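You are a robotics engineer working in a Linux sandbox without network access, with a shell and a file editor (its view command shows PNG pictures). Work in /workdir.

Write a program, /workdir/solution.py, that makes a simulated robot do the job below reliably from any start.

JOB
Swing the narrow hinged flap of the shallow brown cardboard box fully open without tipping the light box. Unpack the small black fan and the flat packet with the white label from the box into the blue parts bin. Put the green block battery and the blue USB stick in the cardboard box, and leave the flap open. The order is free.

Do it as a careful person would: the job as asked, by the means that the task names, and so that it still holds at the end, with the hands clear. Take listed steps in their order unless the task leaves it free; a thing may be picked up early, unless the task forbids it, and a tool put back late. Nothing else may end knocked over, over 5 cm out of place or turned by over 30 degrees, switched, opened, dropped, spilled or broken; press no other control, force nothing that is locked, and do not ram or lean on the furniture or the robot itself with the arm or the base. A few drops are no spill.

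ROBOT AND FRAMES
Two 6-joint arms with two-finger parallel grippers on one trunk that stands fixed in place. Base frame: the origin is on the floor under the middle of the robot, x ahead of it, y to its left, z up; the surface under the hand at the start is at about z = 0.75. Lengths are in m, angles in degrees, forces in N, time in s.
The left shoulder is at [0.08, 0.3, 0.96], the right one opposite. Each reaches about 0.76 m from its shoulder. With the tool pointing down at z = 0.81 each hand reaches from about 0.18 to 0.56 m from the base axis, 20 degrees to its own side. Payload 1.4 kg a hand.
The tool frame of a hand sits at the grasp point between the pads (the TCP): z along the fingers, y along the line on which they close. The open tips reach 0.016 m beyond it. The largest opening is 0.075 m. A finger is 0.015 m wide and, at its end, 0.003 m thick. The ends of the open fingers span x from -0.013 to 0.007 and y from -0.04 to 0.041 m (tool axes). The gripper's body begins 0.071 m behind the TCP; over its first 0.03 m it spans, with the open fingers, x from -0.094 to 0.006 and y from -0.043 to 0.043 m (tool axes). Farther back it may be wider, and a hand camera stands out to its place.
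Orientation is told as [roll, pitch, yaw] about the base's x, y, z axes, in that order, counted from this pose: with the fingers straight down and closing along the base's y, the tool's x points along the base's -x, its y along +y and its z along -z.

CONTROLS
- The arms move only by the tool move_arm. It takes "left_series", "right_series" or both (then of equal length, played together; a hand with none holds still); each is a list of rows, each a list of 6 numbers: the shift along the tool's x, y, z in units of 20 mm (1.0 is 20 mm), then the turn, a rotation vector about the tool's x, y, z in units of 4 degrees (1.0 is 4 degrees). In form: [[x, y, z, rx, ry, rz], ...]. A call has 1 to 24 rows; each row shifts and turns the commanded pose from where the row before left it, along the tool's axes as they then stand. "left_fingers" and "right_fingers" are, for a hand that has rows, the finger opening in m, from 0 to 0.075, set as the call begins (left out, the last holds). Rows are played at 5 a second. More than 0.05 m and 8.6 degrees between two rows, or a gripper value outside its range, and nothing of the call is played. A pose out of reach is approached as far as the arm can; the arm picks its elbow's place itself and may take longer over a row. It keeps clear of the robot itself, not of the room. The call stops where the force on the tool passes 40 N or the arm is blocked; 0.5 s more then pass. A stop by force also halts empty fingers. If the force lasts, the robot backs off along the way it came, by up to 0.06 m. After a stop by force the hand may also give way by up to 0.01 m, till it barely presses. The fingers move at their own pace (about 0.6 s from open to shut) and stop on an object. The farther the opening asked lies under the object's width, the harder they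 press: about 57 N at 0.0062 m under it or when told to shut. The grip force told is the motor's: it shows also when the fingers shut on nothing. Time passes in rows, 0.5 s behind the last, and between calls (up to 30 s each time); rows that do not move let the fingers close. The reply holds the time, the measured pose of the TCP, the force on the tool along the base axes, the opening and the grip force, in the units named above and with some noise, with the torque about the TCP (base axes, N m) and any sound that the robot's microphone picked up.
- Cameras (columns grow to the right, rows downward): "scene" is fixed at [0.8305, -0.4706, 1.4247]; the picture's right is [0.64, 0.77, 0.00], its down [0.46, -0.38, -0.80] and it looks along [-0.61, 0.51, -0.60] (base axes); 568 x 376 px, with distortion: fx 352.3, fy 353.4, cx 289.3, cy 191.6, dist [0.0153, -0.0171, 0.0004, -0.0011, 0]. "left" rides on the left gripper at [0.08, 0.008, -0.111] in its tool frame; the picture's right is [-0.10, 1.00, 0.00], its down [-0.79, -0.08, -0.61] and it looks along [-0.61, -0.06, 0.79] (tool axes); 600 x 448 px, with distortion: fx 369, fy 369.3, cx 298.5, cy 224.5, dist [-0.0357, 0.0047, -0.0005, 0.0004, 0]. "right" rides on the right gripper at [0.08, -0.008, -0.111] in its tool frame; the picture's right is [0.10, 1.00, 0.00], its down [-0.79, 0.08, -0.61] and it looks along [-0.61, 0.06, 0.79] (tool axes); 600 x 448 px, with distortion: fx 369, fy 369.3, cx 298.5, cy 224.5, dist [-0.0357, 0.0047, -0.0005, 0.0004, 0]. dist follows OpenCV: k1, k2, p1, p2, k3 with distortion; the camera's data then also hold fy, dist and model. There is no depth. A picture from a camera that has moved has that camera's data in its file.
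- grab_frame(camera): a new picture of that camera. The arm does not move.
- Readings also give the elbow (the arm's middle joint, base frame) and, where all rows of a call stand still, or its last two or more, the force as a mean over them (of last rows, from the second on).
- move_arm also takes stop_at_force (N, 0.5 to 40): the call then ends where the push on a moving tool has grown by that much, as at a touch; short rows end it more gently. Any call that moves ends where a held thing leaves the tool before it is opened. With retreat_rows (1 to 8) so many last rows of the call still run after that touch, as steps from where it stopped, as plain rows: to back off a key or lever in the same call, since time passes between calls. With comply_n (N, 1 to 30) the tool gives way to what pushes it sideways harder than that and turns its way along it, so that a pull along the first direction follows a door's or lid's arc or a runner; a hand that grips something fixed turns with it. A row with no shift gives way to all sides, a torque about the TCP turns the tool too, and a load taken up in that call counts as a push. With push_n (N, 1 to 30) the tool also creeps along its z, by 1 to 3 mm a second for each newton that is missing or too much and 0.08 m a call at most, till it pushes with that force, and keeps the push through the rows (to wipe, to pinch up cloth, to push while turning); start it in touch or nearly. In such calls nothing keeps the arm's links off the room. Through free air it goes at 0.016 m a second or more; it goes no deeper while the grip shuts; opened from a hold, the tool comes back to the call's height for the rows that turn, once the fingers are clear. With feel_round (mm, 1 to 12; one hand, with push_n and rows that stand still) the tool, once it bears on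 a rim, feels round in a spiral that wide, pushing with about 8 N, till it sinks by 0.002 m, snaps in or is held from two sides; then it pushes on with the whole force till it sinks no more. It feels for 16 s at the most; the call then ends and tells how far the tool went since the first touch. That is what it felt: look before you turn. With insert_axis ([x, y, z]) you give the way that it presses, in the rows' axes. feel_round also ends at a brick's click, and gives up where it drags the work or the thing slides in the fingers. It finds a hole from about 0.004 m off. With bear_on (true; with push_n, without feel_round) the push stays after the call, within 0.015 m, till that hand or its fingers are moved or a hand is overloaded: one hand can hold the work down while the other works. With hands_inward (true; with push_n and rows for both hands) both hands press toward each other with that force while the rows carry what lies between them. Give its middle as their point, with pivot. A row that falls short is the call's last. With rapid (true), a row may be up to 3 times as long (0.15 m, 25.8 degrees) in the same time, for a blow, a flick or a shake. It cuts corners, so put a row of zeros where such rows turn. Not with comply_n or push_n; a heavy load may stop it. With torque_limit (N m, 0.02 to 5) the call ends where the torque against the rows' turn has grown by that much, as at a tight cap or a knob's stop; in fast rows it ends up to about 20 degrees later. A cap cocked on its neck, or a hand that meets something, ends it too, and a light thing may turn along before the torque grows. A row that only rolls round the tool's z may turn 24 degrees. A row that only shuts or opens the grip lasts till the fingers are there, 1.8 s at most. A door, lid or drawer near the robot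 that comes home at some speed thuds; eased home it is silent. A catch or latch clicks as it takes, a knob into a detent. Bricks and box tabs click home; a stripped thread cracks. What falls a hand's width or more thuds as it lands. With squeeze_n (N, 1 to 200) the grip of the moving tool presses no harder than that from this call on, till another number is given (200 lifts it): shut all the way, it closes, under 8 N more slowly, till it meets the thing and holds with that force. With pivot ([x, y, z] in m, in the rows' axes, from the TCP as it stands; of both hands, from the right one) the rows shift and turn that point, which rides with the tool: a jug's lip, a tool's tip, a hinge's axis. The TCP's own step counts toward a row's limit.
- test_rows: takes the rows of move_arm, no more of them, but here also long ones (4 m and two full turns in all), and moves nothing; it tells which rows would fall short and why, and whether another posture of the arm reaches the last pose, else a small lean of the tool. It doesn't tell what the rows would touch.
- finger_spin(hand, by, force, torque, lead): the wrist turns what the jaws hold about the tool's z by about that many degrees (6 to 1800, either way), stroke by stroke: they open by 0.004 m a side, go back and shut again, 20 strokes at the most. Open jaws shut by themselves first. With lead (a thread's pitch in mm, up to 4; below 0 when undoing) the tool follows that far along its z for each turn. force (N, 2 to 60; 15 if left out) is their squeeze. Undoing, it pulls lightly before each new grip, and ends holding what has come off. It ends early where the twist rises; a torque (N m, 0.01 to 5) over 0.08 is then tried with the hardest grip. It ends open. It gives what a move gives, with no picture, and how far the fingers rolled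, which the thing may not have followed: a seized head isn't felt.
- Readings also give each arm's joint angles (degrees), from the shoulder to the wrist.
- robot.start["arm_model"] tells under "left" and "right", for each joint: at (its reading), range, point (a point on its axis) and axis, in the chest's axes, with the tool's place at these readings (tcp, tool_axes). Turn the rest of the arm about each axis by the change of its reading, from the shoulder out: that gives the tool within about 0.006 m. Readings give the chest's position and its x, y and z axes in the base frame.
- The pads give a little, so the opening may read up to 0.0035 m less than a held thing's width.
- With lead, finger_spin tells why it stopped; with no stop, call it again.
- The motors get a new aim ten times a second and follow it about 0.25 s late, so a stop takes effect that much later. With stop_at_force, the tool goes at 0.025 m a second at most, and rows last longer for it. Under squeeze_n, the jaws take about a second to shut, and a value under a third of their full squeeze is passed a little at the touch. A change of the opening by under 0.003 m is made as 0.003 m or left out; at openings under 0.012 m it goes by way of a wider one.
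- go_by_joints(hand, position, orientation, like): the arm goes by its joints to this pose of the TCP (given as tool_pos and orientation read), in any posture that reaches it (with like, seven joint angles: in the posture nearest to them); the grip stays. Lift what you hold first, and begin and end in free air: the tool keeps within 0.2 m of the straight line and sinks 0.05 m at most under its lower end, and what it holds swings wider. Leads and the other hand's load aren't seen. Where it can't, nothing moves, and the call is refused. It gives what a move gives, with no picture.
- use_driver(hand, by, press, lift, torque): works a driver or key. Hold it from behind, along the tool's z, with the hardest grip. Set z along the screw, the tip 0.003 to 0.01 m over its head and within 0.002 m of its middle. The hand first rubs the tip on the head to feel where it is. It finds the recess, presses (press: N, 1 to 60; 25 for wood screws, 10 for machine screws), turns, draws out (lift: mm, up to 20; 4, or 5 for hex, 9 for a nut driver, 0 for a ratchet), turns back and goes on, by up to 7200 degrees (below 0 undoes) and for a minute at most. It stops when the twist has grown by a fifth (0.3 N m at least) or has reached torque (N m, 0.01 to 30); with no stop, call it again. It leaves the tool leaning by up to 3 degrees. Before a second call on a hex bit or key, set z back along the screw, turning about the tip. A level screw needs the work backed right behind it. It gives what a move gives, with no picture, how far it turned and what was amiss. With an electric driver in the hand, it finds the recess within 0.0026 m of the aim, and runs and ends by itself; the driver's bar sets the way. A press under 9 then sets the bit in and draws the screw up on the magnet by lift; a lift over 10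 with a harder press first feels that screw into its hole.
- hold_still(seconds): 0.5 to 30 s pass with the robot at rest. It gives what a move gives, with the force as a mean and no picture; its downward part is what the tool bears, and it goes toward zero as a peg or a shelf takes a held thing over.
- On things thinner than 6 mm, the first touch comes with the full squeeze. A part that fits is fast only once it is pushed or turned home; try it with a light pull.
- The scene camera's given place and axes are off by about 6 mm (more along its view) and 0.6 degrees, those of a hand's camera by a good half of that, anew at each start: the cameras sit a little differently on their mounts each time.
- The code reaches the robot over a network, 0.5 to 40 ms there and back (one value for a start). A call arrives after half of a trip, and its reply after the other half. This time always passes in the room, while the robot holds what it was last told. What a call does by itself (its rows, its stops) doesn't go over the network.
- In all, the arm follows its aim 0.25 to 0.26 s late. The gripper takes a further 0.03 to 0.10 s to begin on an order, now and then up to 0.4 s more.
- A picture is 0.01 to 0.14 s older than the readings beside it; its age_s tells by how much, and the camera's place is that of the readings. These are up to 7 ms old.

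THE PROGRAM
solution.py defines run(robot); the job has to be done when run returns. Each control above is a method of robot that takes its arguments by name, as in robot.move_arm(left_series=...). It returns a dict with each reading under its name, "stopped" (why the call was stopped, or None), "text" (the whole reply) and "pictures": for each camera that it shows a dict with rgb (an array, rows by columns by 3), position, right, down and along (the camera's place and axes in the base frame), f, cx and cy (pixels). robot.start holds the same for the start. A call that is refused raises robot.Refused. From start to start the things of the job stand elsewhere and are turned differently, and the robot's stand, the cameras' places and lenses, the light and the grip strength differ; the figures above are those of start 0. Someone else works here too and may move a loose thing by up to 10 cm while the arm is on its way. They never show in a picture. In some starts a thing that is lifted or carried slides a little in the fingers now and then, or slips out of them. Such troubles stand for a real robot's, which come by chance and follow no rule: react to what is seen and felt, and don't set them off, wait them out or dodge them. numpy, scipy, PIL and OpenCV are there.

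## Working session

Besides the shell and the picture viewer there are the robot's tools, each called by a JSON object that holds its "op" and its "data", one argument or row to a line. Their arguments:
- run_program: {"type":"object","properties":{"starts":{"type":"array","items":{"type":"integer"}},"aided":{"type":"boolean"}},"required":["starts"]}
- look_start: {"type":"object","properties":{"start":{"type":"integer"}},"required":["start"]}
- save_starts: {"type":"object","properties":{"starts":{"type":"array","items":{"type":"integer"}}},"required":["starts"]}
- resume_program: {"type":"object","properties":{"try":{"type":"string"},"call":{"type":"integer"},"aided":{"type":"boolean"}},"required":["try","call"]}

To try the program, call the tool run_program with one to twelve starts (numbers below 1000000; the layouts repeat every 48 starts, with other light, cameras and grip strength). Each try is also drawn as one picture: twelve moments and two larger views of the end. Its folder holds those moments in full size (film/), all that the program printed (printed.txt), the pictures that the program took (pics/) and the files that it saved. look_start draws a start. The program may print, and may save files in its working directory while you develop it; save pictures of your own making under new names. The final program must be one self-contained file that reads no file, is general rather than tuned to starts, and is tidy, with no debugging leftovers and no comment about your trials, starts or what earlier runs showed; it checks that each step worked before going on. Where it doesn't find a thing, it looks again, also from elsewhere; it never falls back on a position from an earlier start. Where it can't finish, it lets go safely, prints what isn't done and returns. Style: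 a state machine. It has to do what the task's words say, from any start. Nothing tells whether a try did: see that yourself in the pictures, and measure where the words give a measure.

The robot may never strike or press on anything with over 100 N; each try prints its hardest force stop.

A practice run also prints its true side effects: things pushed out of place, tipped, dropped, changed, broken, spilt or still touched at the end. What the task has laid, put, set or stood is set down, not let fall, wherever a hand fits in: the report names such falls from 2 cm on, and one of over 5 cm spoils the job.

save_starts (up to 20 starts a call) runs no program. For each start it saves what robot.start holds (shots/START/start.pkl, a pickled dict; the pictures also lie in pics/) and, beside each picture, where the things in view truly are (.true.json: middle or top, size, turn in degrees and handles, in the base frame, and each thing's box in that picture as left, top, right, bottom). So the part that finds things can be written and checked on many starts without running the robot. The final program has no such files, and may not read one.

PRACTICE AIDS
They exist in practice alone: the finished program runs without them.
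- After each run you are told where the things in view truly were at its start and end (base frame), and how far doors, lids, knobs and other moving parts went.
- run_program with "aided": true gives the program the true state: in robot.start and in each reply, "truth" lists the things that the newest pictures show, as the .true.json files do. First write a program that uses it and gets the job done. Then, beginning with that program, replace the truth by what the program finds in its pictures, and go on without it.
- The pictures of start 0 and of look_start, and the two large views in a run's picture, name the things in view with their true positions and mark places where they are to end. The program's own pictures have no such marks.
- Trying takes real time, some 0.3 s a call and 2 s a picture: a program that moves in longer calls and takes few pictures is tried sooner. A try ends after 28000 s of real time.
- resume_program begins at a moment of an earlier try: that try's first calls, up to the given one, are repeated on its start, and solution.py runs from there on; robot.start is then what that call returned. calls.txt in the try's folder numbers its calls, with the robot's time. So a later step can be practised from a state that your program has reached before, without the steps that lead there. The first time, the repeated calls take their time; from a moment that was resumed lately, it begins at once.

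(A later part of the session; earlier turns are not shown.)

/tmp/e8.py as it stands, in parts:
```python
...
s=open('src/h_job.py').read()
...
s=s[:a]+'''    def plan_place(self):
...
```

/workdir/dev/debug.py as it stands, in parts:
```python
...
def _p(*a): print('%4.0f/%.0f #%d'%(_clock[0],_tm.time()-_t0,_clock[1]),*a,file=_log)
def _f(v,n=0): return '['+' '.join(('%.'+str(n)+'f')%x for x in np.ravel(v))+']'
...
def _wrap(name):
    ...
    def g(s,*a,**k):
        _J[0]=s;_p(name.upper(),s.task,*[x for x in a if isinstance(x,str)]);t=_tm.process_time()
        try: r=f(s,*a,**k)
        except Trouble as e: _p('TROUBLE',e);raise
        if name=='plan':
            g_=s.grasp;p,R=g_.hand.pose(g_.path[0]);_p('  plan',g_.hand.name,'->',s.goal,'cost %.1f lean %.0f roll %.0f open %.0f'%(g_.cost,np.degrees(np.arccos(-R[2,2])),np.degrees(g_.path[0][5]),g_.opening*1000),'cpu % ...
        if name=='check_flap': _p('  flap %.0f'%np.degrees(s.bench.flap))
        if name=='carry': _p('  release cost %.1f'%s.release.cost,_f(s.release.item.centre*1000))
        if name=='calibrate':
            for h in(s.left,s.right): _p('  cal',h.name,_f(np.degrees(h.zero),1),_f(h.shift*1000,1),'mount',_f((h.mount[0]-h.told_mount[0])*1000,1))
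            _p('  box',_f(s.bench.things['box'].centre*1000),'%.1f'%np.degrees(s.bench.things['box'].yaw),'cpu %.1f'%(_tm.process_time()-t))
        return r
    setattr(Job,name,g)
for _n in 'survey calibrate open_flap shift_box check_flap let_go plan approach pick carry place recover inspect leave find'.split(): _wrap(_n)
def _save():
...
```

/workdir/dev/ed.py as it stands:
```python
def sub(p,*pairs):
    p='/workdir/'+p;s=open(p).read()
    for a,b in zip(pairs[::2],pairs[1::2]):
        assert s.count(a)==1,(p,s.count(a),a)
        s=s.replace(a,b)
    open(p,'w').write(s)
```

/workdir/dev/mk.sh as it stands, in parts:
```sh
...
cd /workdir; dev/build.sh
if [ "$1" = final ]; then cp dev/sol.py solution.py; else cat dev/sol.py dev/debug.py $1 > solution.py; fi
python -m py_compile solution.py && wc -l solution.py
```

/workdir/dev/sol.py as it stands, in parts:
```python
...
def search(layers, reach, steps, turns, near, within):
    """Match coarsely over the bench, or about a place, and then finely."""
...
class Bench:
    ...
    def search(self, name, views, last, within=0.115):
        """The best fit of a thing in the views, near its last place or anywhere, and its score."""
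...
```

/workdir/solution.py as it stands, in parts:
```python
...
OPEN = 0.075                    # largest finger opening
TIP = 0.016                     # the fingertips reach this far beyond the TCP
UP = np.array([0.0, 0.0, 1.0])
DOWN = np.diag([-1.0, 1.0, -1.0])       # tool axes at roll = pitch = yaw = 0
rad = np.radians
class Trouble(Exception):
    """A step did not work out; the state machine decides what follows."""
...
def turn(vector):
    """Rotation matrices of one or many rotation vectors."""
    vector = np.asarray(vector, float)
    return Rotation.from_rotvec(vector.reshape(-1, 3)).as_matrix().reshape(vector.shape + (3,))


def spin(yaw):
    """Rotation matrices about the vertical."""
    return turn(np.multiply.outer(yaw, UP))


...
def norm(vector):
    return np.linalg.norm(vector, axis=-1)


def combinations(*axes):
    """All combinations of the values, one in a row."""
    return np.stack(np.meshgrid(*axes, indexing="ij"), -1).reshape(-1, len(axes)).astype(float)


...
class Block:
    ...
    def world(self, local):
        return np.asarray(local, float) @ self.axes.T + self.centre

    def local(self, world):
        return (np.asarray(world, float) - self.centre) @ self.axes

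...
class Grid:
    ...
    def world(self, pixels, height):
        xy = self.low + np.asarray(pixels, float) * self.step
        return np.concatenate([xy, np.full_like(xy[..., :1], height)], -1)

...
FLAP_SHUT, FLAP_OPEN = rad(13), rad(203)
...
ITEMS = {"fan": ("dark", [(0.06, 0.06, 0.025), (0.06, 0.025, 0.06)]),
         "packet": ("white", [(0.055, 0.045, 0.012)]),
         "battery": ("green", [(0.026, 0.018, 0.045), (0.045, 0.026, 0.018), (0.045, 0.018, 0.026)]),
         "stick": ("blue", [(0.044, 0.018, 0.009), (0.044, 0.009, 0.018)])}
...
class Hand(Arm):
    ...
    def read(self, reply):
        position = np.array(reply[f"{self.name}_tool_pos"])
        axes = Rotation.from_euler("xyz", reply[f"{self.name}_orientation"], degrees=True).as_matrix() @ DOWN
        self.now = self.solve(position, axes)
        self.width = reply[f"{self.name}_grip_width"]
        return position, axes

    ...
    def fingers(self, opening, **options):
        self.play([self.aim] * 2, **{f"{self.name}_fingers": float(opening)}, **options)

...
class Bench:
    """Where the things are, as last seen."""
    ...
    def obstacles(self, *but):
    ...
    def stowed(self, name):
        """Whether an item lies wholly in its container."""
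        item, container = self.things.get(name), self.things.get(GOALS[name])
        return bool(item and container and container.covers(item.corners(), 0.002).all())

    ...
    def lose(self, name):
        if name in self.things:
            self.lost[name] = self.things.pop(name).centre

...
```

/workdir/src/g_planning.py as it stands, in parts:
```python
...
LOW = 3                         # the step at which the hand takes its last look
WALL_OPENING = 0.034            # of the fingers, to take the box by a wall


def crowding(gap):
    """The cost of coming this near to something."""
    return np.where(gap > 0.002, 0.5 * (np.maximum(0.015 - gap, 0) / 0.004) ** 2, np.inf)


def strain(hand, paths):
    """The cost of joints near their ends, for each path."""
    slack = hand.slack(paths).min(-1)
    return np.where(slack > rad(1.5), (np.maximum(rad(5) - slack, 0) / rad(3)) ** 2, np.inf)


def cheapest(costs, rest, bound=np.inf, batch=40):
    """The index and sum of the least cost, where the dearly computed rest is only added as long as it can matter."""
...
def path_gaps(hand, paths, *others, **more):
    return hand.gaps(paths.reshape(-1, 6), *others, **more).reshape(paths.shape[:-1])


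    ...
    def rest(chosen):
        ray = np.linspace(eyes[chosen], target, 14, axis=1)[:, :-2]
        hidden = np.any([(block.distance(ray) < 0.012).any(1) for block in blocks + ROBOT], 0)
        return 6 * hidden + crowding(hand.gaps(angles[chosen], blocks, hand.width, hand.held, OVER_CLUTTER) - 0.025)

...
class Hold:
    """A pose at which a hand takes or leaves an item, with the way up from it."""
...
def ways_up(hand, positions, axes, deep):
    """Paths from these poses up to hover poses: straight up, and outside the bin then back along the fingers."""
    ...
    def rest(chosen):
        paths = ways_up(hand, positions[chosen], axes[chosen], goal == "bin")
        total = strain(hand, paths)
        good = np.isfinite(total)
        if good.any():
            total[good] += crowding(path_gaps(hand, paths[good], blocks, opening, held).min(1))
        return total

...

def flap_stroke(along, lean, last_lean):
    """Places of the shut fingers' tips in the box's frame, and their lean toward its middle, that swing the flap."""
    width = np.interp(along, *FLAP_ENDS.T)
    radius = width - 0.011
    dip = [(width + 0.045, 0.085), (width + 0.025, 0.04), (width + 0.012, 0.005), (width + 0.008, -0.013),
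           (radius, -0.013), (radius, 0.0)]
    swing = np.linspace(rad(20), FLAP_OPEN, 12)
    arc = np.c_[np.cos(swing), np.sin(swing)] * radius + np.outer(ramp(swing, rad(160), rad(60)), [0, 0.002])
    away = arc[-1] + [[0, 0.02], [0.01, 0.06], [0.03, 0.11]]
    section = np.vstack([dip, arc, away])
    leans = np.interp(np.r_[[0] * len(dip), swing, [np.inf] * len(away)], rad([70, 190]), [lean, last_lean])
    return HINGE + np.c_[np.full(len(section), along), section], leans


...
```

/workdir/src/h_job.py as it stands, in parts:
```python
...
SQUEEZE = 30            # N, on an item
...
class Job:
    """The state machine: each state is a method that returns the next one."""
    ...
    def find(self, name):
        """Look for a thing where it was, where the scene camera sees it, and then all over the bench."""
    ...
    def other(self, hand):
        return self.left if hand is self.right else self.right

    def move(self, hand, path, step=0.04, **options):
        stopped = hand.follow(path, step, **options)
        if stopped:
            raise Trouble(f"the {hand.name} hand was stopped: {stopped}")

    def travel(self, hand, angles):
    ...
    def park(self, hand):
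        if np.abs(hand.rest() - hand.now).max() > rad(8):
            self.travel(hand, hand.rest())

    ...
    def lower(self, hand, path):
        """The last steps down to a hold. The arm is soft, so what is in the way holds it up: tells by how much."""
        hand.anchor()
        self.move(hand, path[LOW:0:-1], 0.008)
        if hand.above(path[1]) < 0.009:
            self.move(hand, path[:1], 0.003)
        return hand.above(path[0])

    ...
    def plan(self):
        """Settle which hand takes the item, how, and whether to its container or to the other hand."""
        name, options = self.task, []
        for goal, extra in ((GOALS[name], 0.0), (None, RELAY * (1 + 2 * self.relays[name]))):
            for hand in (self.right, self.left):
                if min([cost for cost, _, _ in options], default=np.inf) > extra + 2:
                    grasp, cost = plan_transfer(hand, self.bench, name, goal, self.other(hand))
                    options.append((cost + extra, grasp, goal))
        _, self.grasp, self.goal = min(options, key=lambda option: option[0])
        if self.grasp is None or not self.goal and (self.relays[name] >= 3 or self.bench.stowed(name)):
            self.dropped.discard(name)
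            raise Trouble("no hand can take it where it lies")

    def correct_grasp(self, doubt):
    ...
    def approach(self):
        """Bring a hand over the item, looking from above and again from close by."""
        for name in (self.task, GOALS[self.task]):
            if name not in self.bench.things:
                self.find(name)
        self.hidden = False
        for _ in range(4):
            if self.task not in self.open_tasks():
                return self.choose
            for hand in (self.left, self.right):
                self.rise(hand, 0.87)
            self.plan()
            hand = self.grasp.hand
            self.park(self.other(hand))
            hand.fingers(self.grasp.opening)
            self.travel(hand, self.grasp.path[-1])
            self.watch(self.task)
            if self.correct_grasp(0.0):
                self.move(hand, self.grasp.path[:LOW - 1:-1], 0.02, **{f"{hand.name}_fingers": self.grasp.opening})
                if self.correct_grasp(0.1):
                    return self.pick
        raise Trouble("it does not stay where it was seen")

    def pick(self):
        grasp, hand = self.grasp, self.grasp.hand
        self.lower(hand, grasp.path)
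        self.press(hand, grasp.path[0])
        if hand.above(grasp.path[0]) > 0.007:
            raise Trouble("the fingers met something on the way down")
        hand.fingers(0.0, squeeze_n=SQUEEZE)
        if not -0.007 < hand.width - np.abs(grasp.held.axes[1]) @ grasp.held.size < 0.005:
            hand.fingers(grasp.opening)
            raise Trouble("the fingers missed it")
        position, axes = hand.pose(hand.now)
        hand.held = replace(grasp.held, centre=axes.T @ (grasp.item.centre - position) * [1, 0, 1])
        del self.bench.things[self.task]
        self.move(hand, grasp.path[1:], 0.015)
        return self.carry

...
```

```bash
cd /workdir; grep "see packet\|see box\|plan " runs/015_start4/log.txt | awk '{$2="";print}' | cut -c1-140 | sed -n 1,40p | awk '/packet/||NR<3||/plan/' | head -24
```

```text
2/4  see packet [0] 0.82 [468 -111 756] yaw 0 [55 45 12] err [3 -6 -4]
85/140  see packet [2, 3, 4] 0.90 [475 -109 760] yaw 0 [55 45 12] err [10 -4 0]
117/173  see packet [17] 0.95 [473 -110 760] yaw 0 [55 45 12] err [8 -5 0] moved [-2 -1]
150/208  see packet [22] 0.93 [473 -109 760] yaw 0 [55 45 12] err [8 -4 0] moved [-0 0]
180/242  see packet [27] 0.95 [473 -109 760] yaw 0 [55 45 12] err [8 -4 0] moved [-0 -0]
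212/283  see packet [32] 0.95 [473 -109 760] yaw 0 [55 45 12] err [8 -4 0] moved [-0 0]
232/310  see packet [35] 0.21 [655 -264 756] yaw 152 [55 45 12] err [190 -159 -4] moved [182 -155]
236/317  plan right -> None cost 1.0 lean 0 roll -67 open 75 cpu 2.4
242/328  see packet [36] 0.22 [553 32 756] yaw 80 [55 45 12] err [88 137 -4] moved [80 140]
259/357  plan right -> None cost 1.1 lean 0 roll 10 open 51 cpu 2.3
270/370  see packet [40] 0.22 [526 -136 756] yaw 12 [55 45 12] err [61 -31 -4] moved [52 -27]
295/406  plan right -> None cost 2.4 lean 0 roll -58 open 75 cpu 6.2
306/423  see packet [44] 0.88 [474 -99 756] yaw 0 [55 45 12] err [10 0 -4] moved [0 10]
314/429  see packet [45] 0.87 [474 -98 756] yaw 0 [55 45 12] err [10 1 -4] moved [0 0]
344/470  see packet [48] 0.97 [318 -4 756] yaw 0 [55 45 12] err [9 -3 0] moved [-2 -4]
344/472  plan left -> bin cost 5.0 lean 11 roll -41 open 71 cpu 2.5
359/497  see packet [50] 0.97 [318 -5 756] yaw 0 [55 45 12] err [9 -4 0] moved [0 -2]
366/502  see packet [51] 0.68 [332 -98 756] yaw 8 [55 45 12] err [10 -4 0] moved [13 -93]
370/511  plan left -> bin cost 2.9 lean 10 roll 108 open 71 cpu 2.7
```

```bash
cd /workdir; export OMP_NUM_THREADS=1; python - <<'E'
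import sys;sys.path.insert(0,'dev')
from ed import sub
sub('src/g_planning.py','''def flap_stroke(''','''def plan_drag(hand, bench, name, other):
    """Holds of the shut fingertips on an item's top, before and after drawing it toward open space; and their cost."""
    item, blocks = bench.things[name], bench.obstacles(name) + other.blocks(other.rest())
    container = bench.container(item.centre)
    if container:
        way = (bench.things[container].centre - item.centre)[:2]
    else:
        places, _, costs = spots(bench, name, None, hand)
        way = places[np.argmin(costs + norm(places - item.centre[:2]) / 0.03)] - item.centre[:2]
    ends = item, replace(item, centre=item.centre + np.r_[way, 0] * DRAG / max(norm(way), DRAG))
    leans = combinations(*[rad([0, -10, 10, -20, 20, -30, 30])] * 2, [0])
    leans = np.repeat(leans[norm(leans) < rad(33)], 12, 0)
    axes = turn(leans) @ spin(rad(30 * np.arange(len(leans)))) @ DOWN
    tops = [end.centre + (item.size[2] / 2 - 0.004) * UP for end in ends]           # a little too deep, to press
    paths = [ways_up(hand, top - TIP * axes[..., 2], axes, container == "bin") for top in tops]
    costs = strain(hand, paths[0]) + strain(hand, paths[1]) + (norm(leans) / rad(16)) ** 2
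    index, total = cheapest(costs, lambda chosen: sum(
        crowding(path_gaps(hand, path[chosen], blocks, 0.0).min(1)) for path in paths))
    if index is None:
        return None, total
    return [Hold(hand, path[index], 0.0, end, None, total) for path, end in zip(paths, ends)], total


def flap_stroke(''','''WALL_OPENING = 0.034            # of the fingers, to take the box by a wall
''','''WALL_OPENING = 0.034            # of the fingers, to take the box by a wall
DRAG = 0.04                     # an item that cannot be taken is drawn this far at a time
''')
sub('src/h_job.py','''        """Settle which hand takes the item, how, and whether to its container or to the other hand."""
''','''        """Settle which hand takes the item, how, and whether to its container or to the other hand; if any can."""
''','''        if self.grasp is None or not self.goal and (self.relays[name] >= 3 or self.bench.stowed(name)):
            self.dropped.discard(name)
            raise Trouble("no hand can take it where it lies")
''','''        return bool(self.grasp and (self.goal or self.relays[name] < 3 and not self.bench.stowed(name)))
''','''            self.plan()
            hand = self.grasp.hand
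''','''            if not self.plan():
                self.dropped.discard(self.task)
                return self.choose if self.bench.stowed(self.task) else self.drag
            hand = self.grasp.hand
''','''    def pick(self):
''','''    def drag(self):
        """No hand can take the item where it lies: set the shut fingertips on it, and draw it into the open."""
        bench, name = self.bench, self.task
        holds, _ = min((plan_drag(hand, bench, name, self.other(hand)) for hand in (self.right, self.left)),
                       key=lambda option: option[1])
        if holds is None:
            bench.lose(name)
            raise Trouble("no hand reaches it")
        before, after = holds
        hand = before.hand
        self.park(self.other(hand))
        hand.fingers(0.0, squeeze_n=SQUEEZE)
        self.travel(hand, before.path[-1])
        self.move(hand, before.path[:LOW - 1:-1], 0.015)
        if self.lower(hand, before.path) > 0.012:
            raise Trouble("the fingers met something on the way down")
        self.move(hand, after.path[:1], 0.004)
        self.move(hand, after.path[1:], 0.015)
        hand.fingers(OPEN)
        self.failures[name] += 1
        self.find(name)
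        return self.approach

    def pick(self):
''')
sub('dev/debug.py','''        if name=='plan':
''','''        if name=='plan' and r:
''',"shift_box check_flap","shift_box drag check_flap")
E
cat dev/mk.sh; cat > dev/x_fault.py <<'E'

# fault injection, chosen by the bin's place
_plan_drag=plan_drag
_F={}
def _mode(s):
    if 'm' not in _F:
        b=_truth['blue parts bin']['centre'];key=(round(b[0],3),round(b[1],3))
        _F['m']={(0.436,0.192):'stick',(0.356,0.288):'packet',(0.361,0.231):'survey',(0.4,0.159):'letgo',(0.428,0.178):'packet2'}.get(key,'');_p('MODE',_F['m'])
    return _F['m']
_sb=Bench.search_box
def _sb2(s,v):
    r=_sb(s,v)
    if _mode(s)=='survey' and v.camera=='scene': return r[0],0.0
    return r
Bench.search_box=_sb2
_pp=Job.plan_place
def _pp2(s):
    if _mode(s)=='letgo': raise Trouble('injected: no room')
    return _pp(s)
Job.plan_place=_pp2
_ch=Job.choose
def _ch2(s):
    m=_mode(s);r=_ch(s);B=s.bench
    if m=='letgo' and s.task=='flap': B.flap=FLAP_OPEN;s.failures.update(flap=9,fan=9,packet=9);B.flap=FLAP_SHUT;return _ch(s)
    if m=='survey' and s.task!='flap': return None
    if m in('stick','packet','packet2') and s.task!='flap' and not _F.get('done'):
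        _F['done']=1;k=m.rstrip('2');s.task=k;it=B.things[k]
        if k=='stick':
            b=B.things['bin'];l=b.local(it.centre);q=np.clip(l,-b.size/2,b.size/2);tg=b.world(q+(l-q)*[1,1,0]/norm((l-q)[:2])*0.04)
        else: tg=B.things['box'].world([0.06,0.039,0] if m=='packet' else [-0.062,0.039,0])
        global DRAG,spots
        keep=DRAG,spots,Bench.container;DRAG=0.2
        spots=lambda *a:(tg[None,:2],None,np.zeros(1));Bench.container=lambda s,p:None
        P=[_plan_drag(h,B,k,s.other(h)) for h in(s.right,s.left)]
        DRAG,spots,Bench.container=keep
        global plan_drag
        plan_drag=lambda h,*a:P[h is s.left];_p('FORCED DRAG to',_f(tg*1000),[x[1] for x in P])
        s.failures.update({n:9 for n in ITEMS if n!=k})
        try: s.drag()
        finally: plan_drag=_plan_drag
        return s.approach
    return r
Job.choose=_ch2
E
dev/mk.sh dev/x_fault.py; python -c "
import ast;ast.parse(open('solution.py').read())"; tail -5 solution.py
```

```text
#!/bin/bash
cd /workdir; dev/build.sh
if [ "$1" = final ]; then cp dev/sol.py solution.py; else cat dev/sol.py dev/debug.py $1 > solution.py; fi
python -m py_compile solution.py && wc -l solution.py
1988 solution.py
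        try: s.drag()
        finally: plan_drag=_plan_drag
        return s.approach
    return r
Job.choose=_ch2
```

{"op": "run_program", "data": {
  "starts": [22,24,26,27,32],
  "aided": true
}}

```text
start 22: the program ran to its end; ended at 282 s after 103 calls; force stops 0; side effects: none; picture: runs/021_start22/film.png
truly, at the start (base frame, m): mailer flap middle [0.53, -0.233, 0.784], turned to 190.0 degrees (shut 190.0, open 0.0); spare case fan middle [0.506, -0.217, 0.766], turned -88.0 degrees; blue parts bin middle [0.436, 0.192, 0.812], turned -9.0 degrees; screw packet middle [0.515, -0.155, 0.76], turned 0.0 degrees; block battery middle [0.459, -0.005, 0.774], turned -91.0 degrees; open mailer box top [0.515, -0.175, 0.754], turned -90.0 degrees; usb stick middle [0.393, 0.019, 0.754], turned 175.0 degrees; open desktop computer middle [0.457, -0.448, 0.919], turned -161.0 degrees; usb plug middle [0.544, -0.333, 0.754], turned -155.0 degrees; open mailer box middle [0.515, -0.175, 0.765], turned -88.0 degrees; cross screwdriver middle [0.585, 0.245, 0.765], turned -86.0 degrees; usb lead middle [0.63, -0.188, 0.768]; hard drive middle [0.642, 0.405, 0.76], turned -89.0 degrees; keyboard and mouse receiver middle [0.631, -0.411, 1.039], turned -161.0 degrees; grey network lead middle [0.668, -0.246, 0.755]; grey network lead middle [0.691, -0.258, 0.756]
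truly, at the end (base frame, m): mailer flap middle [0.532, -0.273, 0.77], turned to 0.5 degrees (shut 190.0, open 0.0); spare case fan middle [0.507, -0.218, 0.766], turned -88.0 degrees; blue parts bin middle [0.436, 0.192, 0.812], turned -9.0 degrees; screw packet middle [0.515, -0.155, 0.76], turned 0.0 degrees; block battery middle [0.459, -0.005, 0.774], turned -91.0 degrees; open mailer box top [0.515, -0.175, 0.754], turned -90.0 degrees; usb stick middle [0.454, -0.169, 0.758], turned -89.0 degrees; open desktop computer middle [0.457, -0.448, 0.919], turned -161.0 degrees; open mailer box middle [0.515, -0.175, 0.765], turned -88.0 degrees; usb plug middle [0.513, -0.36, 0.758], turned 179.0 degrees; keyboard and mouse receiver middle [0.631, -0.411, 1.039], turned -161.0 degrees; usb lead middle [0.625, -0.236, 0.762]; cross screwdriver middle [0.585, 0.245, 0.765], turned -86.0 degrees; grey network lead middle [0.668, -0.246, 0.755]; hard drive middle [0.642, 0.405, 0.76], turned -89.0 degrees; grey network lead middle [0.691, -0.258, 0.756]
truly, parts that move: mailer flap turns from 190 (shut) to 0 (open) degrees: 190 at the start, -0 to 190 on the way, 0.5 at the end; dock erase button slides from 0 (shut) to 2 (open) mm: -0 at the start, -0 to -0 on the way, -0 at the end; dock test button slides from 0 (shut) to 2 (open) mm: -0 at the start, -0 to -0 on the way, -0 at the end; dock clone button slides from 0 (shut) to 2 (open) mm: -0 at the start, -0 to -0 on the way, -0 at the end
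not done: fan, packet, battery

start 24: the program ran to its end; ended at 324 s after 119 calls; force stops 0; side effects: none; picture: runs/021_start24/film.png
truly, at the start (base frame, m): mailer flap middle [0.48, -0.233, 0.784], turned to 190.0 degrees (shut 190.0, open 0.0); spare case fan middle [0.456, -0.217, 0.766], turned -88.0 degrees; blue parts bin middle [0.356, 0.288, 0.812], turned 104.0 degrees; screw packet middle [0.465, -0.155, 0.76], turned 0.0 degrees; block battery middle [0.367, -0.014, 0.774], turned -19.0 degrees; open mailer box top [0.465, -0.175, 0.754], turned -90.0 degrees; usb stick middle [0.44, 0.031, 0.754], turned -44.0 degrees; open desktop computer middle [0.407, -0.448, 0.919], turned -161.0 degrees; usb plug middle [0.494, -0.333, 0.754], turned -155.0 degrees; cross screwdriver middle [0.535, 0.245, 0.765], turned -86.0 degrees; open mailer box middle [0.465, -0.175, 0.765], turned -88.0 degrees; usb lead middle [0.58, -0.188, 0.768]; hard drive middle [0.592, 0.405, 0.76], turned -89.0 degrees; grey network lead middle [0.618, -0.246, 0.755]; keyboard and mouse receiver middle [0.581, -0.411, 1.039], turned -161.0 degrees; grey network lead middle [0.641, -0.258, 0.756]
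truly, at the end (base frame, m): mailer flap middle [0.483, -0.273, 0.77], turned to 1.2 degrees (shut 190.0, open 0.0); spare case fan middle [0.458, -0.218, 0.766], turned -88.0 degrees; blue parts bin middle [0.355, 0.29, 0.812], turned 104.0 degrees; screw packet middle [0.296, 0.275, 0.76], turned 13.0 degrees; block battery middle [0.367, -0.014, 0.774], turned -19.0 degrees; open mailer box top [0.467, -0.175, 0.754], turned -90.0 degrees; usb stick middle [0.44, 0.031, 0.754], turned -44.0 degrees; open desktop computer middle [0.407, -0.448, 0.919], turned -161.0 degrees; open mailer box middle [0.467, -0.175, 0.765], turned -88.0 degrees; usb plug middle [0.464, -0.361, 0.757], turned -179.0 degrees; keyboard and mouse receiver middle [0.581, -0.411, 1.039], turned -161.0 degrees; usb lead middle [0.576, -0.237, 0.762]; cross screwdriver middle [0.535, 0.245, 0.765], turned -86.0 degrees; ctrl key middle [0.319, -0.571, 0.767], slid to -0.0 (shut 0.0, open 0.003); grey network lead middle [0.618, -0.246, 0.755]; hard drive middle [0.592, 0.405, 0.76], turned -89.0 degrees
truly, parts that move: mailer flap turns from 190 (shut) to 0 (open) degrees: 190 at the start, 1 to 190 on the way, 1.2 at the end; grave key slides from 0 (shut) to 3 (open) mm: -0 at the start, -0 to -0 on the way, -0 at the end; ctrl key slides from 0 (shut) to 3 (open) mm: -0 at the start, -0 to -0 on the way, -0 at the end; dock erase button slides from 0 (shut) to 2 (open) mm: -0 at the start, -0 to -0 on the way, -0 at the end; dock clone button slides from 0 (shut) to 2 (open) mm: -0 at the start, -0 to -0 on the way, -0 at the end; dock test button slides from 0 (shut) to 2 (open) mm: -0 at the start, -0 to -0 on the way, -0 at the end; caps key slides from 0 (shut) to 3 (open) mm: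 -0 at the start, -0 to -0 on the way, -0 at the end; shift key slides from 0 (shut) to 3 (open) mm: -0 at the start, -0 to -0 on the way, -0 at the end
not done: fan, battery, stick

start 26: the program ran to its end; ended at 176 s after 68 calls; force stops 0; side effects: none; picture: runs/021_start26/film.png
truly, at the start (base frame, m): mailer flap middle [0.48, -0.183, 0.784], turned to 190.0 degrees (shut 190.0, open 0.0); spare case fan middle [0.456, -0.167, 0.766], turned -88.0 degrees; blue parts bin middle [0.361, 0.231, 0.812], turned 159.0 degrees; screw packet middle [0.465, -0.105, 0.76], turned 0.0 degrees; block battery middle [0.374, 0.035, 0.774], turned -89.0 degrees; open mailer box top [0.465, -0.125, 0.754], turned -90.0 degrees; usb stick middle [0.338, 0.019, 0.754], turned -81.0 degrees; open desktop computer middle [0.407, -0.398, 0.919], turned -161.0 degrees; cross screwdriver middle [0.535, 0.295, 0.765], turned -86.0 degrees; usb plug middle [0.494, -0.283, 0.754], turned -155.0 degrees; ctrl key middle [0.319, -0.521, 0.767], slid to -0.0 (shut 0.0, open 0.003); caps key middle [0.356, -0.53, 0.769], slid to -0.0 (shut 0.0, open 0.003); shift key middle [0.337, -0.533, 0.768], slid to -0.0 (shut 0.0, open 0.003); tab key middle [0.375, -0.529, 0.77], slid to -0.0 (shut 0.0, open 0.003); grave key middle [0.394, -0.527, 0.771], slid to -0.0 (shut 0.0, open 0.003); open mailer box middle [0.465, -0.125, 0.765], turned -88.0 degrees
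truly, at the end (base frame, m): mailer flap middle [0.482, -0.223, 0.77], turned to 0.0 degrees (shut 190.0, open 0.0); spare case fan middle [0.456, -0.168, 0.766], turned -88.0 degrees; blue parts bin middle [0.361, 0.231, 0.812], turned 159.0 degrees; screw packet middle [0.465, -0.105, 0.76], turned 0.0 degrees; block battery middle [0.374, 0.035, 0.774], turned -89.0 degrees; open mailer box top [0.465, -0.125, 0.754], turned -90.0 degrees; usb stick middle [0.338, 0.019, 0.754], turned -81.0 degrees; open desktop computer middle [0.407, -0.398, 0.919], turned -161.0 degrees; disc tray middle [0.254, -0.411, 0.844], slid to 0.0 (shut 0.0, open 0.09); usb plug middle [0.464, -0.312, 0.757], turned -179.0 degrees; open mailer box middle [0.465, -0.125, 0.765], turned -88.0 degrees; keyboard and mouse receiver middle [0.581, -0.361, 1.039], turned -161.0 degrees; ctrl key middle [0.319, -0.521, 0.767], slid to -0.0 (shut 0.0, open 0.003); usb lead middle [0.575, -0.187, 0.762]; caps key middle [0.356, -0.53, 0.769], slid to -0.0 (shut 0.0, open 0.003); shift key middle [0.337, -0.533, 0.768], slid to -0.0 (shut 0.0, open 0.003)
truly, parts that move: mailer flap turns from 190 (shut) to 0 (open) degrees: 190 at the start, -0 to 190 on the way, 0 at the end; ctrl key slides from 0 (shut) to 3 (open) mm: -0 at the start, -0 to -0 on the way, -0 at the end; caps key slides from 0 (shut) to 3 (open) mm: -0 at the start, -0 to -0 on the way, -0 at the end; shift key slides from 0 (shut) to 3 (open) mm: -0 at the start, -0 to -0 on the way, -0 at the end; tab key slides from 0 (shut) to 3 (open) mm: -0 at the start, -0 to -0 on the way, -0 at the end; grave key slides from 0 (shut) to 3 (open) mm: -0 at the start, -0 to -0 on the way, -0 at the end; disc tray slides from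 0 (shut) to 90 (open) mm: 0 at the start, 0 to 0 on the way, 0 at the end; dock clone button slides from 0 (shut) to 2 (open) mm: -0 at the start, -0 to -0 on the way, -0 at the end
survey: the box is not to be seen
not done: fan, packet, battery, stick

start 27: the program ran to its end; ended at 285 s after 101 calls; force stops 0; side effects: none; picture: runs/021_start27/film.png
truly, at the start (base frame, m): mailer flap middle [0.53, -0.183, 0.784], turned to 190.0 degrees (shut 190.0, open 0.0); spare case fan middle [0.506, -0.167, 0.766], turned -88.0 degrees; blue parts bin middle [0.4, 0.159, 0.812], turned -91.0 degrees; screw packet middle [0.515, -0.105, 0.76], turned 0.0 degrees; block battery middle [0.311, 0.016, 0.774], turned 76.0 degrees; open mailer box top [0.515, -0.125, 0.754], turned -90.0 degrees; usb stick middle [0.507, 0.014, 0.754], turned -141.0 degrees; disc tray middle [0.304, -0.411, 0.844], slid to 0.0 (shut 0.0, open 0.09); hard drive middle [0.32, -0.408, 1.009], turned -161.0 degrees; open desktop computer middle [0.457, -0.398, 0.919], turned -161.0 degrees; memory module middle [0.418, -0.432, 1.001], turned -161.0 degrees; cross screwdriver middle [0.585, 0.295, 0.765], turned -86.0 degrees; usb plug middle [0.544, -0.283, 0.754], turned -155.0 degrees; open mailer box middle [0.515, -0.125, 0.765], turned -88.0 degrees; hard drive middle [0.642, 0.455, 0.76], turned -89.0 degrees; memory module middle [0.59, 0.081, 0.752], turned 2.0 degrees
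truly, at the end (base frame, m): mailer flap middle [0.53, -0.183, 0.784], turned to 190.0 degrees (shut 190.0, open 0.0); spare case fan middle [0.506, -0.167, 0.766], turned -88.0 degrees; blue parts bin middle [0.408, 0.145, 0.812], turned -94.0 degrees; screw packet middle [0.515, -0.105, 0.76], turned 0.0 degrees; block battery middle [0.311, 0.016, 0.774], turned 76.0 degrees; open mailer box top [0.515, -0.125, 0.754], turned -90.0 degrees; usb stick middle [0.509, 0.017, 0.754], turned -140.0 degrees; hard drive middle [0.32, -0.408, 1.009], turned -161.0 degrees; disc tray middle [0.304, -0.411, 0.844], slid to 0.0 (shut 0.0, open 0.09); memory module middle [0.418, -0.432, 1.001], turned -161.0 degrees; open desktop computer middle [0.457, -0.398, 0.919], turned -161.0 degrees; usb plug middle [0.544, -0.283, 0.754], turned -155.0 degrees; open mailer box middle [0.515, -0.125, 0.765], turned -88.0 degrees; keyboard and mouse receiver middle [0.631, -0.361, 1.039], turned -161.0 degrees; usb lead middle [0.63, -0.138, 0.768]; grey network lead middle [0.668, -0.196, 0.755]
truly, parts that move: mailer flap turns from 190 (shut) to 0 (open) degrees: 190 at the start, 190 to 190 on the way, 190 at the end; disc tray slides from 0 (shut) to 90 (open) mm: 0 at the start, 0 to 0 on the way, 0 at the end; dock erase button slides from 0 (shut) to 2 (open) mm: -0 at the start, -0 to -0 on the way, -0 at the end
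battery: the fingers met something on the way down
battery: the fingers met something on the way down
stick: injected: no room
stick: injected: no room
stick: injected: no room
stick: injected: no room
stick: injected: no room
stick: injected: no room
stick: injected: no room
stick: injected: no room
stick: injected: no room
stick: injected: no room
not done: flap, fan, packet, battery, stick

start 32: the program ran to its end; ended at 313 s after 120 calls; force stops 0; side effects: none; picture: runs/021_start32/film.png
truly, at the start (base frame, m): mailer flap middle [0.53, -0.233, 0.784], turned to 190.0 degrees (shut 190.0, open 0.0); spare case fan middle [0.506, -0.217, 0.766], turned -88.0 degrees; blue parts bin middle [0.428, 0.178, 0.812], turned 176.0 degrees; screw packet middle [0.515, -0.155, 0.76], turned 0.0 degrees; block battery middle [0.312, 0.072, 0.774], turned -95.0 degrees; open mailer box top [0.515, -0.175, 0.754], turned -90.0 degrees; usb stick middle [0.467, 0.003, 0.754], turned -59.0 degrees; open desktop computer middle [0.457, -0.448, 0.919], turned -161.0 degrees; usb plug middle [0.544, -0.333, 0.754], turned -155.0 degrees; open mailer box middle [0.515, -0.175, 0.765], turned -88.0 degrees; cross screwdriver middle [0.585, 0.245, 0.765], turned -86.0 degrees; usb lead middle [0.63, -0.188, 0.768]; hard drive middle [0.642, 0.405, 0.76], turned -89.0 degrees; ctrl key middle [0.369, -0.571, 0.767], slid to -0.0 (shut 0.0, open 0.003); keyboard and mouse receiver middle [0.631, -0.411, 1.039], turned -161.0 degrees; grave key middle [0.444, -0.577, 0.771], slid to -0.0 (shut 0.0, open 0.003)
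truly, at the end (base frame, m): mailer flap middle [0.533, -0.273, 0.77], turned to 0.5 degrees (shut 190.0, open 0.0); spare case fan middle [0.508, -0.218, 0.766], turned -88.0 degrees; blue parts bin middle [0.428, 0.178, 0.812], turned 176.0 degrees; screw packet middle [0.426, 0.119, 0.76], turned -92.0 degrees; block battery middle [0.312, 0.072, 0.774], turned -95.0 degrees; open mailer box top [0.517, -0.175, 0.754], turned -90.0 degrees; usb stick middle [0.467, 0.003, 0.754], turned -59.0 degrees; open desktop computer middle [0.457, -0.448, 0.919], turned -161.0 degrees; open mailer box middle [0.517, -0.175, 0.765], turned -88.0 degrees; keyboard and mouse receiver middle [0.631, -0.411, 1.039], turned -161.0 degrees; ctrl key middle [0.369, -0.571, 0.767], slid to -0.0 (shut 0.0, open 0.003); usb lead middle [0.626, -0.237, 0.762]; shift key middle [0.387, -0.583, 0.768], slid to -0.0 (shut 0.0, open 0.003); caps key middle [0.406, -0.58, 0.769], slid to -0.0 (shut 0.0, open 0.003); tab key middle [0.425, -0.579, 0.77], slid to -0.0 (shut 0.0, open 0.003); fn key middle [0.367, -0.595, 0.767], slid to -0.0 (shut 0.0, open 0.003)
truly, parts that move: mailer flap turns from 190 (shut) to 0 (open) degrees: 190 at the start, -0 to 190 on the way, 0.5 at the end; ctrl key slides from 0 (shut) to 3 (open) mm: -0 at the start, -0 to -0 on the way, -0 at the end; grave key slides from 0 (shut) to 3 (open) mm: -0 at the start, -0 to -0 on the way, -0 at the end; caps key slides from 0 (shut) to 3 (open) mm: -0 at the start, -0 to -0 on the way, -0 at the end; tab key slides from 0 (shut) to 3 (open) mm: -0 at the start, -0 to -0 on the way, -0 at the end; shift key slides from 0 (shut) to 3 (open) mm: -0 at the start, -0 to -0 on the way, -0 at the end; dock erase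 button slides from 0 (shut) to 2 (open) mm: -0 at the start, -0 to -0 on the way, -0 at the end; dock test button slides from 0 (shut) to 2 (open) mm: -0 at the start, -0 to -0 on the way, -0 at the end
not done: fan, battery, stick
```

```bash
cd /workdir; awk '/  box \[/{p=1} /APPROACH stick/{p=0} p' runs/021_start27/log.txt | grep -v "view\|see fan\|see packet\|stay\|see stick\|see box" | cut -c1-150 | head -60; grep "see bin" runs/021_start27/log.txt | head -3 | cut -c1-150; for s in 22 24 32; do awk '/FORCED/{p=1} /PICK/{p=0} p' runs/021_start$s/log.txt | grep -v "view\|see fan\|stay\|see b" | cut -c1-130 | grep -v "play . 2 " | head -14; done
```

```text
 104/185 #44   box [513 -116 765] 3.1 cpu 26.6
 104/185 #44 APPROACH battery
 104/185 #44 PLAN battery
 104/192 #44   plan right -> box cost 4.5 lean 0 roll 62 open 52 cpu 6.5
 135/223 #45     play r 2 [309 -251 963] miss [0.8 0.1 2.0] w52.1 F [1 0 0] {'right_fingers': 0.052}
 138/228 #46     play r 12 [307 24 900] miss [0.1 -0.2 -0.9] w52.1 F [-4 -4 -1] 
 138/230 #47   see bin [18] 0.63 [399 137 812] yaw 180 [235 148 125] err [-3 8 0] moved [0 -28]
 138/240 #48   see battery [19] 0.94 [308 23 772] yaw 76 [26 18 45] err [-3 7 -2] moved [-0 -1]
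 147/251 #49     play r 8 [305 21 833] miss [-2.0 -2.0 1.9] w52.1 F [-3 -4 3] {'right_fingers': np.float64(0.052)}
 147/254 #50   see battery [20] 0.95 [309 22 772] yaw 76 [26 18 45] err [-2 6 -2] moved [1 -1]
 147/256 #50 PICK battery
 153/263 #51     play r 8 [308 26 817] miss [-0.0 2.8 14.4] w51.7 F [0 -1 8] 
 153/263 #51 TROUBLE the fingers met something on the way down
 153/263 #51 RECOVER battery
 157/269 #53     play r 13 [309 26 927] miss [1.1 0.3 -3.2] w52.1 F [-1 -0 -2] 
 158/271 #54     play r 2 [310 26 928] miss [1.3 0.9 -2.0] w74.9 F [2 2 -2] {'right_fingers': 0.075}
 158/271 #54 APPROACH battery
 158/271 #54 PLAN battery
 158/274 #54   plan right -> box cost 1.5 lean 0 roll -110 open 52 cpu 2.8
 162/278 #55     play r 2 [310 26 929] miss [1.5 0.8 -1.0] w52.1 F [3 2 -1] {'right_fingers': 0.052}
 166/284 #56     play r 17 [300 -14 913] miss [1.0 0.7 -1.2] w52.1 F [2 2 0] 
 170/290 #57     play r 17 [311 22 899] miss [0.1 0.0 -2.2] w52.1 F [2 2 -1] 
 170/293 #58   see bin [21] 0.66 [400 147 812] yaw 175 [235 148 125] err [-3 8 0] moved [1 -18]
 170/302 #59   see battery [22] 0.74 [304 24 772] yaw 74 [26 18 45] err [-7 8 -2] moved [-6 1]
 180/311 #60     play r 8 [307 23 831] miss [-0.8 0.5 -0.1] w52.1 F [-2 -3 2] {'right_fingers': np.float64(0.052)}
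 180/314 #61   see battery [23] 0.78 [304 24 772] yaw 78 [26 18 45] err [-7 8 -2] moved [0 -0]
 180/318 #61 PICK battery
 186/325 #62     play r 9 [314 30 821] miss [5.6 7.3 18.2] w51.7 F [-2 -2 10] 
 186/325 #62 TROUBLE the fingers met something on the way down
 186/325 #62 RECOVER battery
 190/331 #64     play r 13 [316 30 929] miss [2.0 -0.1 -1.4] w52.1 F [-0 1 -2] 
 192/333 #65     play r 2 [316 29 929] miss [1.8 -0.9 -0.5] w74.9 F [0 0 -0] {'right_fingers': 0.075}
   2/13 #2   see bin [0] 0.51 [394 141 812] yaw 12 [235 148 125] err [-6 -18 0] 
  11/23 #5   see bin [1] 0.70 [397 155 812] yaw 180 [235 148 125] err [-3 -4 0] moved [3 14]
 104/169 #44   see bin [2, 3, 4] 0.61 [398 140 812] yaw 180 [235 148 125] err [-4 11 0] moved [0 -16]
 155/270 #60 FORCED DRAG to [404 36 754] [np.float64(1.9772878642618779), np.float64(0.7812500000000001)]
 155/270 #60 DRAG stick
 162/278 #61     play r 19 [307 -257 961] miss [0.6 -0.0 0.5] w74.9 F [3 1 2] 
 173/294 #63     play l 17 [421 274 956] miss [0.3 0.5 -1.2] w0.0 F [-4 1 -1] 
 177/299 #64     play l 17 [380 -5 877] miss [-2.0 0.7 -0.7] w0.0 F [-2 2 0] 
 179/303 #65     play l 9 [394 7 811] miss [0.6 -0.0 0.7] w0.0 F [-0 -0 2] 
 181/305 #66     play l 8 [397 9 783] miss [0.1 -0.5 1.0] w0.0 F [-1 -0 2] 
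 184/308 #67     play l 9 [398 9 778] miss [1.5 -0.6 7.1] w0.0 F [-1 -1 4] 
 186/312 #68     play l 10 [407 25 778] miss [5.7 -8.1 7.1] w0.0 F [2 -5 1] 
 189/316 #69     play l 12 [386 19 876] miss [-0.1 1.0 -2.1] w0.0 F [1 0 -2] 
 190/318 #70 FIND stick stick
 192/320 #71     play l 6 [377 7 909] miss [-1.3 -1.0 -4.1] w74.9 F [2 -2 -1] 
 192/322 #72   see stick [23] 0.89 [410 27 754] yaw 174 [44 18 9] err [7 -9 0] moved [10 15]
 192/322 #72 APPROACH stick
 161/274 #59 FORCED DRAG to [524 -139 765] [np.float64(0.5507142081038134), inf]
 161/274 #59 DRAG packet
 170/286 #61     play r 17 [448 -158 884] miss [-1.6 0.3 -2.3] w0.0 F [-5 -3 -0] 
 173/290 #62     play r 9 [463 -158 820] miss [0.7 0.5 3.0] w0.0 F [-1 0 2] 
 175/293 #63     play r 8 [465 -159 792] miss [0.6 -0.4 1.8] w0.0 F [-0 1 2] 
 177/296 #64     play r 9 [466 -159 783] miss [1.6 -0.3 4.9] w0.0 F [0 -0 3] 
 182/306 #65     play r 20 [521 -141 783] miss [-0.3 -2.0 5.3] w0.0 F [-8 -2 1] 
 185/310 #66     play r 12 [508 -139 884] miss [0.8 -0.1 -2.3] w0.0 F [0 0 -3] 
 186/312 #67 FIND packet packet
 190/318 #68     play r 17 [462 -186 972] miss [0.5 -1.5 -1.5] w75.0 F [-0 -0 -1] 
 190/322 #69   see packet [23] 0.92 [505 -147 760] yaw 0 [55 45 12] err [3 -4 0] moved [37 12]
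 190/322 #69 APPROACH packet
 190/322 #69 PLAN packet
 190/326 #69   plan right -> None cost 3.9 lean 10 roll -69 open 75 cpu 4.5
 146/245 #59 FORCED DRAG to [446 -139 765] [np.float64(0.0), inf]
 146/245 #59 DRAG packet
 156/257 #61     play r 17 [512 -154 891] miss [0.9 0.2 2.6] w0.0 F [0 0 1] 
 158/261 #62     play r 9 [512 -156 817] miss [0.8 -1.9 -0.9] w0.0 F [9 4 0] 
 160/263 #63     play r 8 [508 -153 789] miss [-2.3 1.3 -0.8] w0.0 F [-4 -1 1] 
 163/267 #64     play r 9 [508 -153 784] miss [-2.6 1.5 6.2] w0.0 F [8 1 2] 
 167/276 #65     play r 21 [455 -138 784] miss [8.9 1.0 6.2] w0.0 F [6 3 1] 
 170/282 #66     play r 12 [446 -139 887] miss [-0.5 0.0 -1.0] w0.0 F [6 2 -1] 
 172/284 #67 FIND packet packet
 176/289 #68     play r 17 [504 -180 964] miss [0.0 0.0 -0.0] w75.0 F [4 1 -0] 
 176/291 #69   see packet [23] 0.93 [466 -140 760] yaw 0 [55 45 12] err [-3 1 0] moved [-45 14]
 176/292 #69 APPROACH packet
 176/292 #69 PLAN packet
 176/295 #69   plan right -> None cost 4.3 lean 0 roll 105 open 75 cpu 3.3
```

```bash
cd /workdir; python - <<'E'
import re,glob,numpy as np,collections
pat=re.compile(r'(see|stay) (\w+) \[(.*?)\] (-?[\d.]+) \[(.*?)\] yaw (-?\d+) \[.*?\] err \[(.*?)\] moved \[(.*?)\]')
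R=collections.defaultdict(list)
for f in sorted(glob.glob('runs/01[789]_*/log.txt')+glob.glob('runs/02*_*/log.txt')):
    L=[pat.search(l) for l in open(f)];L=[m for m in L if m]
    for a,b in zip(L,L[1:]):
        if a[1]=='see' and b[1]=='stay' and a[2]==b[2]:
            e=lambda m:np.linalg.norm(np.array(m[7].split(),float)[:2])
            R[a[2]].append((f[5:-8],a[3],float(a[4]),float(b[4]),e(a),e(b),np.linalg.norm(np.array(a[8].split(),float))))
for k,v in R.items():
    print(k,len(v))
    sure={"box":0.25,"bin":0.35,"stick":0.45}.get(k,0.5)
    for r in v:
        if r[2]>=sure: print('   ',r[0],r[1],'see %.2f stay %.2f err %.0f/%.0f moved %.0f'%r[2:], 'TRUE' if r[4]<r[5]-8 else 'false' if r[4]>r[5]+5 else '')
E
```

```text
bin 33
    017_start3 2, 3, 4 see 0.79 stay 0.49 err 19/1 moved 28 false
    017_start7 2, 3, 4 see 0.78 stay 0.70 err 18/8 moved 23 false
    017_start8 1 see 0.75 stay 0.61 err 27/19 moved 27 false
    017_start8 2, 3, 4 see 0.78 stay 0.52 err 7/9 moved 25 
    018_start8 1 see 0.75 stay 0.61 err 27/19 moved 27 false
    018_start8 2, 3, 4 see 0.79 stay 0.21 err 6/59 moved 73 TRUE
    019_start10 2, 3, 4 see 0.84 stay 0.75 err 10/5 moved 16 false
    019_start20 2, 3, 4 see 0.48 stay 0.44 err 6/70 moved 64 TRUE
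    019_start20 23 see 0.58 stay 0.40 err 6/69 moved 65 TRUE
    019_start25 2, 3, 4 see 0.81 stay 0.58 err 10/5 moved 23 
    020_start22 2, 3, 4 see 0.82 stay 0.51 err 8/14 moved 31 
    020_start28 2, 3, 4 see 0.82 stay 0.52 err 12/16 moved 31 
    020_start32 81 see 0.38 stay 0.38 err 19/3 moved 16 false
    021_start22 2, 3, 4 see 0.81 stay 0.51 err 7/14 moved 30 
    021_start27 2, 3, 4 see 0.61 stay 0.59 err 12/36 moved 16 TRUE
    021_start27 18 see 0.63 stay 0.48 err 9/26 moved 28 TRUE
    021_start27 21 see 0.66 stay 0.60 err 9/16 moved 18 
battery 122
    017_start3 2, 3, 4 see 0.83 stay 0.40 err 10/1 moved 21 false
    017_start8 2, 3, 4 see 0.83 stay 0.23 err 4/15 moved 26 TRUE
    017_start9 76 see 0.70 stay 0.69 err 16/14 moved 12 
    017_start9 81 see 0.93 stay 0.93 err 10/10 moved 9 
    018_start15 2, 3, 4 see 0.77 stay 0.46 err 9/6 moved 16 
    018_start17 2, 3, 4 see 0.85 stay 0.80 err 6/6 moved 11 
    018_start17 23 see 0.67 stay 0.67 err 10/10 moved 9 
    018_start17 50 see 0.90 stay 0.90 err 4/4 moved 9 
    018_start17 56 see 0.56 stay 0.56 err 12/12 moved 12 
    018_start17 63 see 0.91 stay 0.91 err 8/8 moved 8 
    018_start8 2, 3, 4 see 0.76 stay 0.33 err 3/15 moved 25 TRUE
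    019_start21 2, 3, 4 see 0.78 stay 0.60 err 16/17 moved 13 
    019_start21 37 see 0.74 stay 0.63 err 33/19 moved 17 false
    019_start25 2, 3, 4 see 0.83 stay -0.00 err 14/21 moved 33 
    019_start29 2, 3, 4 see 0.86 stay 0.86 err 6/6 moved 9 
    019_start29 25 see 0.76 stay 0.76 err 15/15 moved 9 
    019_start29 41 see 0.81 stay 0.81 err 4/5 moved 10 
    020_start22 2, 3, 4 see 0.83 stay -0.01 err 8/29 moved 35 TRUE
    020_start26 2, 3, 4 see 0.82 stay 0.75 err 9/8 moved 12 
    020_start27 2, 3, 4 see 0.66 stay 0.28 err 7/10 moved 18 
    020_start28 2, 3, 4 see 0.76 stay 0.21 err 8/12 moved 25 
    020_start28 45 see 0.69 stay 0.59 err 18/8 moved 11 false
    020_start30 2, 3, 4 see 0.85 stay 0.44 err 9/3 moved 18 false
    020_start30 61 see 0.53 stay 0.53 err 18/18 moved 7 
    020_start30 68 see 0.90 stay 0.90 err 11/11 moved 7 
    020_start32 2, 3, 4 see 0.71 stay 0.58 err 3/6 moved 12 
    020_start32 32 see 0.62 stay 0.62 err 13/13 moved 8 
    020_start32 50 see 0.78 stay 0.78 err 4/4 moved 9 
    021_start22 2, 3, 4 see 0.84 stay -0.01 err 8/29 moved 35 TRUE
    021_start26 5, 6, 7 see 0.85 stay 0.63 err 9/7 moved 14 
    021_start27 2, 3, 4 see 0.52 stay 0.24 err 9/10 moved 20 
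    021_start32 2, 3, 4 see 0.71 stay 0.59 err 4/7 moved 12 
stick 88
    017_start3 2, 3, 4 see 0.76 stay 0.13 err 14/12 moved 24 
    017_start7 2, 3, 4 see 0.83 stay 0.44 err 8/6 moved 17 
    017_start7 49 see 0.86 stay -0.00 err 16/64 moved 54 TRUE
    017_start8 2, 3, 4 see 0.83 stay 0.27 err 10/10 moved 25 
    018_start15 56 see 0.76 stay -0.00 err 11/91 moved 98 TRUE
    018_start8 2, 3, 4 see 0.79 stay 0.28 err 10/10 moved 25 
    019_start21 2, 3, 4 see 0.80 stay 0.36 err 21/12 moved 20 false
    019_start25 2, 3, 4 see 0.83 stay -0.00 err 19/23 moved 35 
    019_start29 2, 3, 4 see 0.76 stay 0.28 err 10/11 moved 19 
    020_start22 2, 3, 4 see 0.84 stay 0.34 err 11/8 moved 23 
    020_start28 2, 3, 4 see 0.80 stay 0.23 err 10/8 moved 28 
    020_start30 2, 3, 4 see 0.85 stay 0.66 err 17/10 moved 17 false
    020_start31 2, 3, 4 see 0.83 stay 0.43 err 5/8 moved 15 
    020_start31 59 see 0.88 stay -0.00 err 8/63 moved 56 TRUE
    020_start32 64 see 0.59 stay -0.00 err 4/89 moved 93 TRUE
    021_start22 2, 3, 4 see 0.84 stay 0.38 err 9/8 moved 23 
    021_start22 23 see 0.89 stay 0.31 err 11/14 moved 18 
packet 54
    020_start22 44 see 0.93 stay -0.01 err 8/55 moved 59 TRUE
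    020_start30 40 see 0.94 stay 0.42 err 11/29 moved 29 TRUE
    021_start24 23 see 0.92 stay 0.18 err 5/29 moved 39 TRUE
    021_start32 23 see 0.93 stay 0.06 err 3/35 moved 47 TRUE
box 76
    017_start3 45 see 0.26 stay 0.09 err 45/14 moved 50 false
    017_start3 48 see 0.26 stay 0.21 err 45/9 moved 50 false
    017_start8 31 see 0.26 stay 0.25 err 26/3 moved 28 false
    017_start9 71, 72 see 0.27 stay 0.23 err 16/10 moved 27 false
    018_start14 52 see 0.29 stay 0.24 err 18/14 moved 28 
    018_start15 32 see 0.32 stay 0.27 err 28/10 moved 40 false
    018_start15 42 see 0.54 stay 0.46 err 26/13 moved 37 false
    018_start15 47 see 0.31 stay 0.16 err 34/15 moved 46 false
    018_start15 50 see 0.50 stay 0.46 err 26/12 moved 37 false
    018_start15 54 see 0.31 stay 0.19 err 34/14 moved 43 false
    018_start15 57 see 0.37 stay 0.18 err 33/12 moved 43 false
    018_start15 60 see 0.45 stay 0.33 err 27/33 moved 22 
    018_start15 61, 60 see 0.47 stay 0.27 err 11/30 moved 44 TRUE
    018_start15 62 see 0.47 stay 0.39 err 26/11 moved 37 false
    018_start17 19, 20 see 0.26 stay 0.25 err 15/7 moved 24 false
    018_start8 19, 20 see 0.25 stay 0.23 err 23/4 moved 26 false
    019_start25 49 see 0.25 stay 0.23 err 37/18 moved 36 false
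    020_start22 19, 20 see 0.25 stay 0.22 err 22/8 moved 24 false
    020_start24 19, 20 see 0.28 stay 0.23 err 26/6 moved 27 false
    020_start26 19, 20 see 0.25 stay 0.20 err 14/15 moved 25 
    020_start27 19, 20 see 0.27 stay 0.26 err 21/9 moved 22 false
    020_start27 53 see 0.32 stay 0.27 err 43/8 moved 41 false
    020_start27 57 see 0.26 stay 0.16 err 44/8 moved 38 false
    020_start30 41 see 0.44 stay 0.42 err 14/15 moved 31 
    020_start30 64 see 0.34 stay 0.32 err 15/15 moved 23 
    020_start30 66, 67 see 0.36 stay 0.36 err 14/13 moved 25 
    020_start31 19, 20 see 0.27 stay 0.24 err 27/7 moved 24 false
    020_start31 53, 52 see 0.32 stay 0.31 err 30/5 moved 28 false
    020_start32 78, 79 see 0.41 stay 0.38 err 34/12 moved 31 false
    021_start26 22, 23 see 0.26 stay 0.21 err 14/12 moved 23 
    021_start32 19, 20 see 0.25 stay 0.23 err 20/7 moved 27 false
fan 55
```

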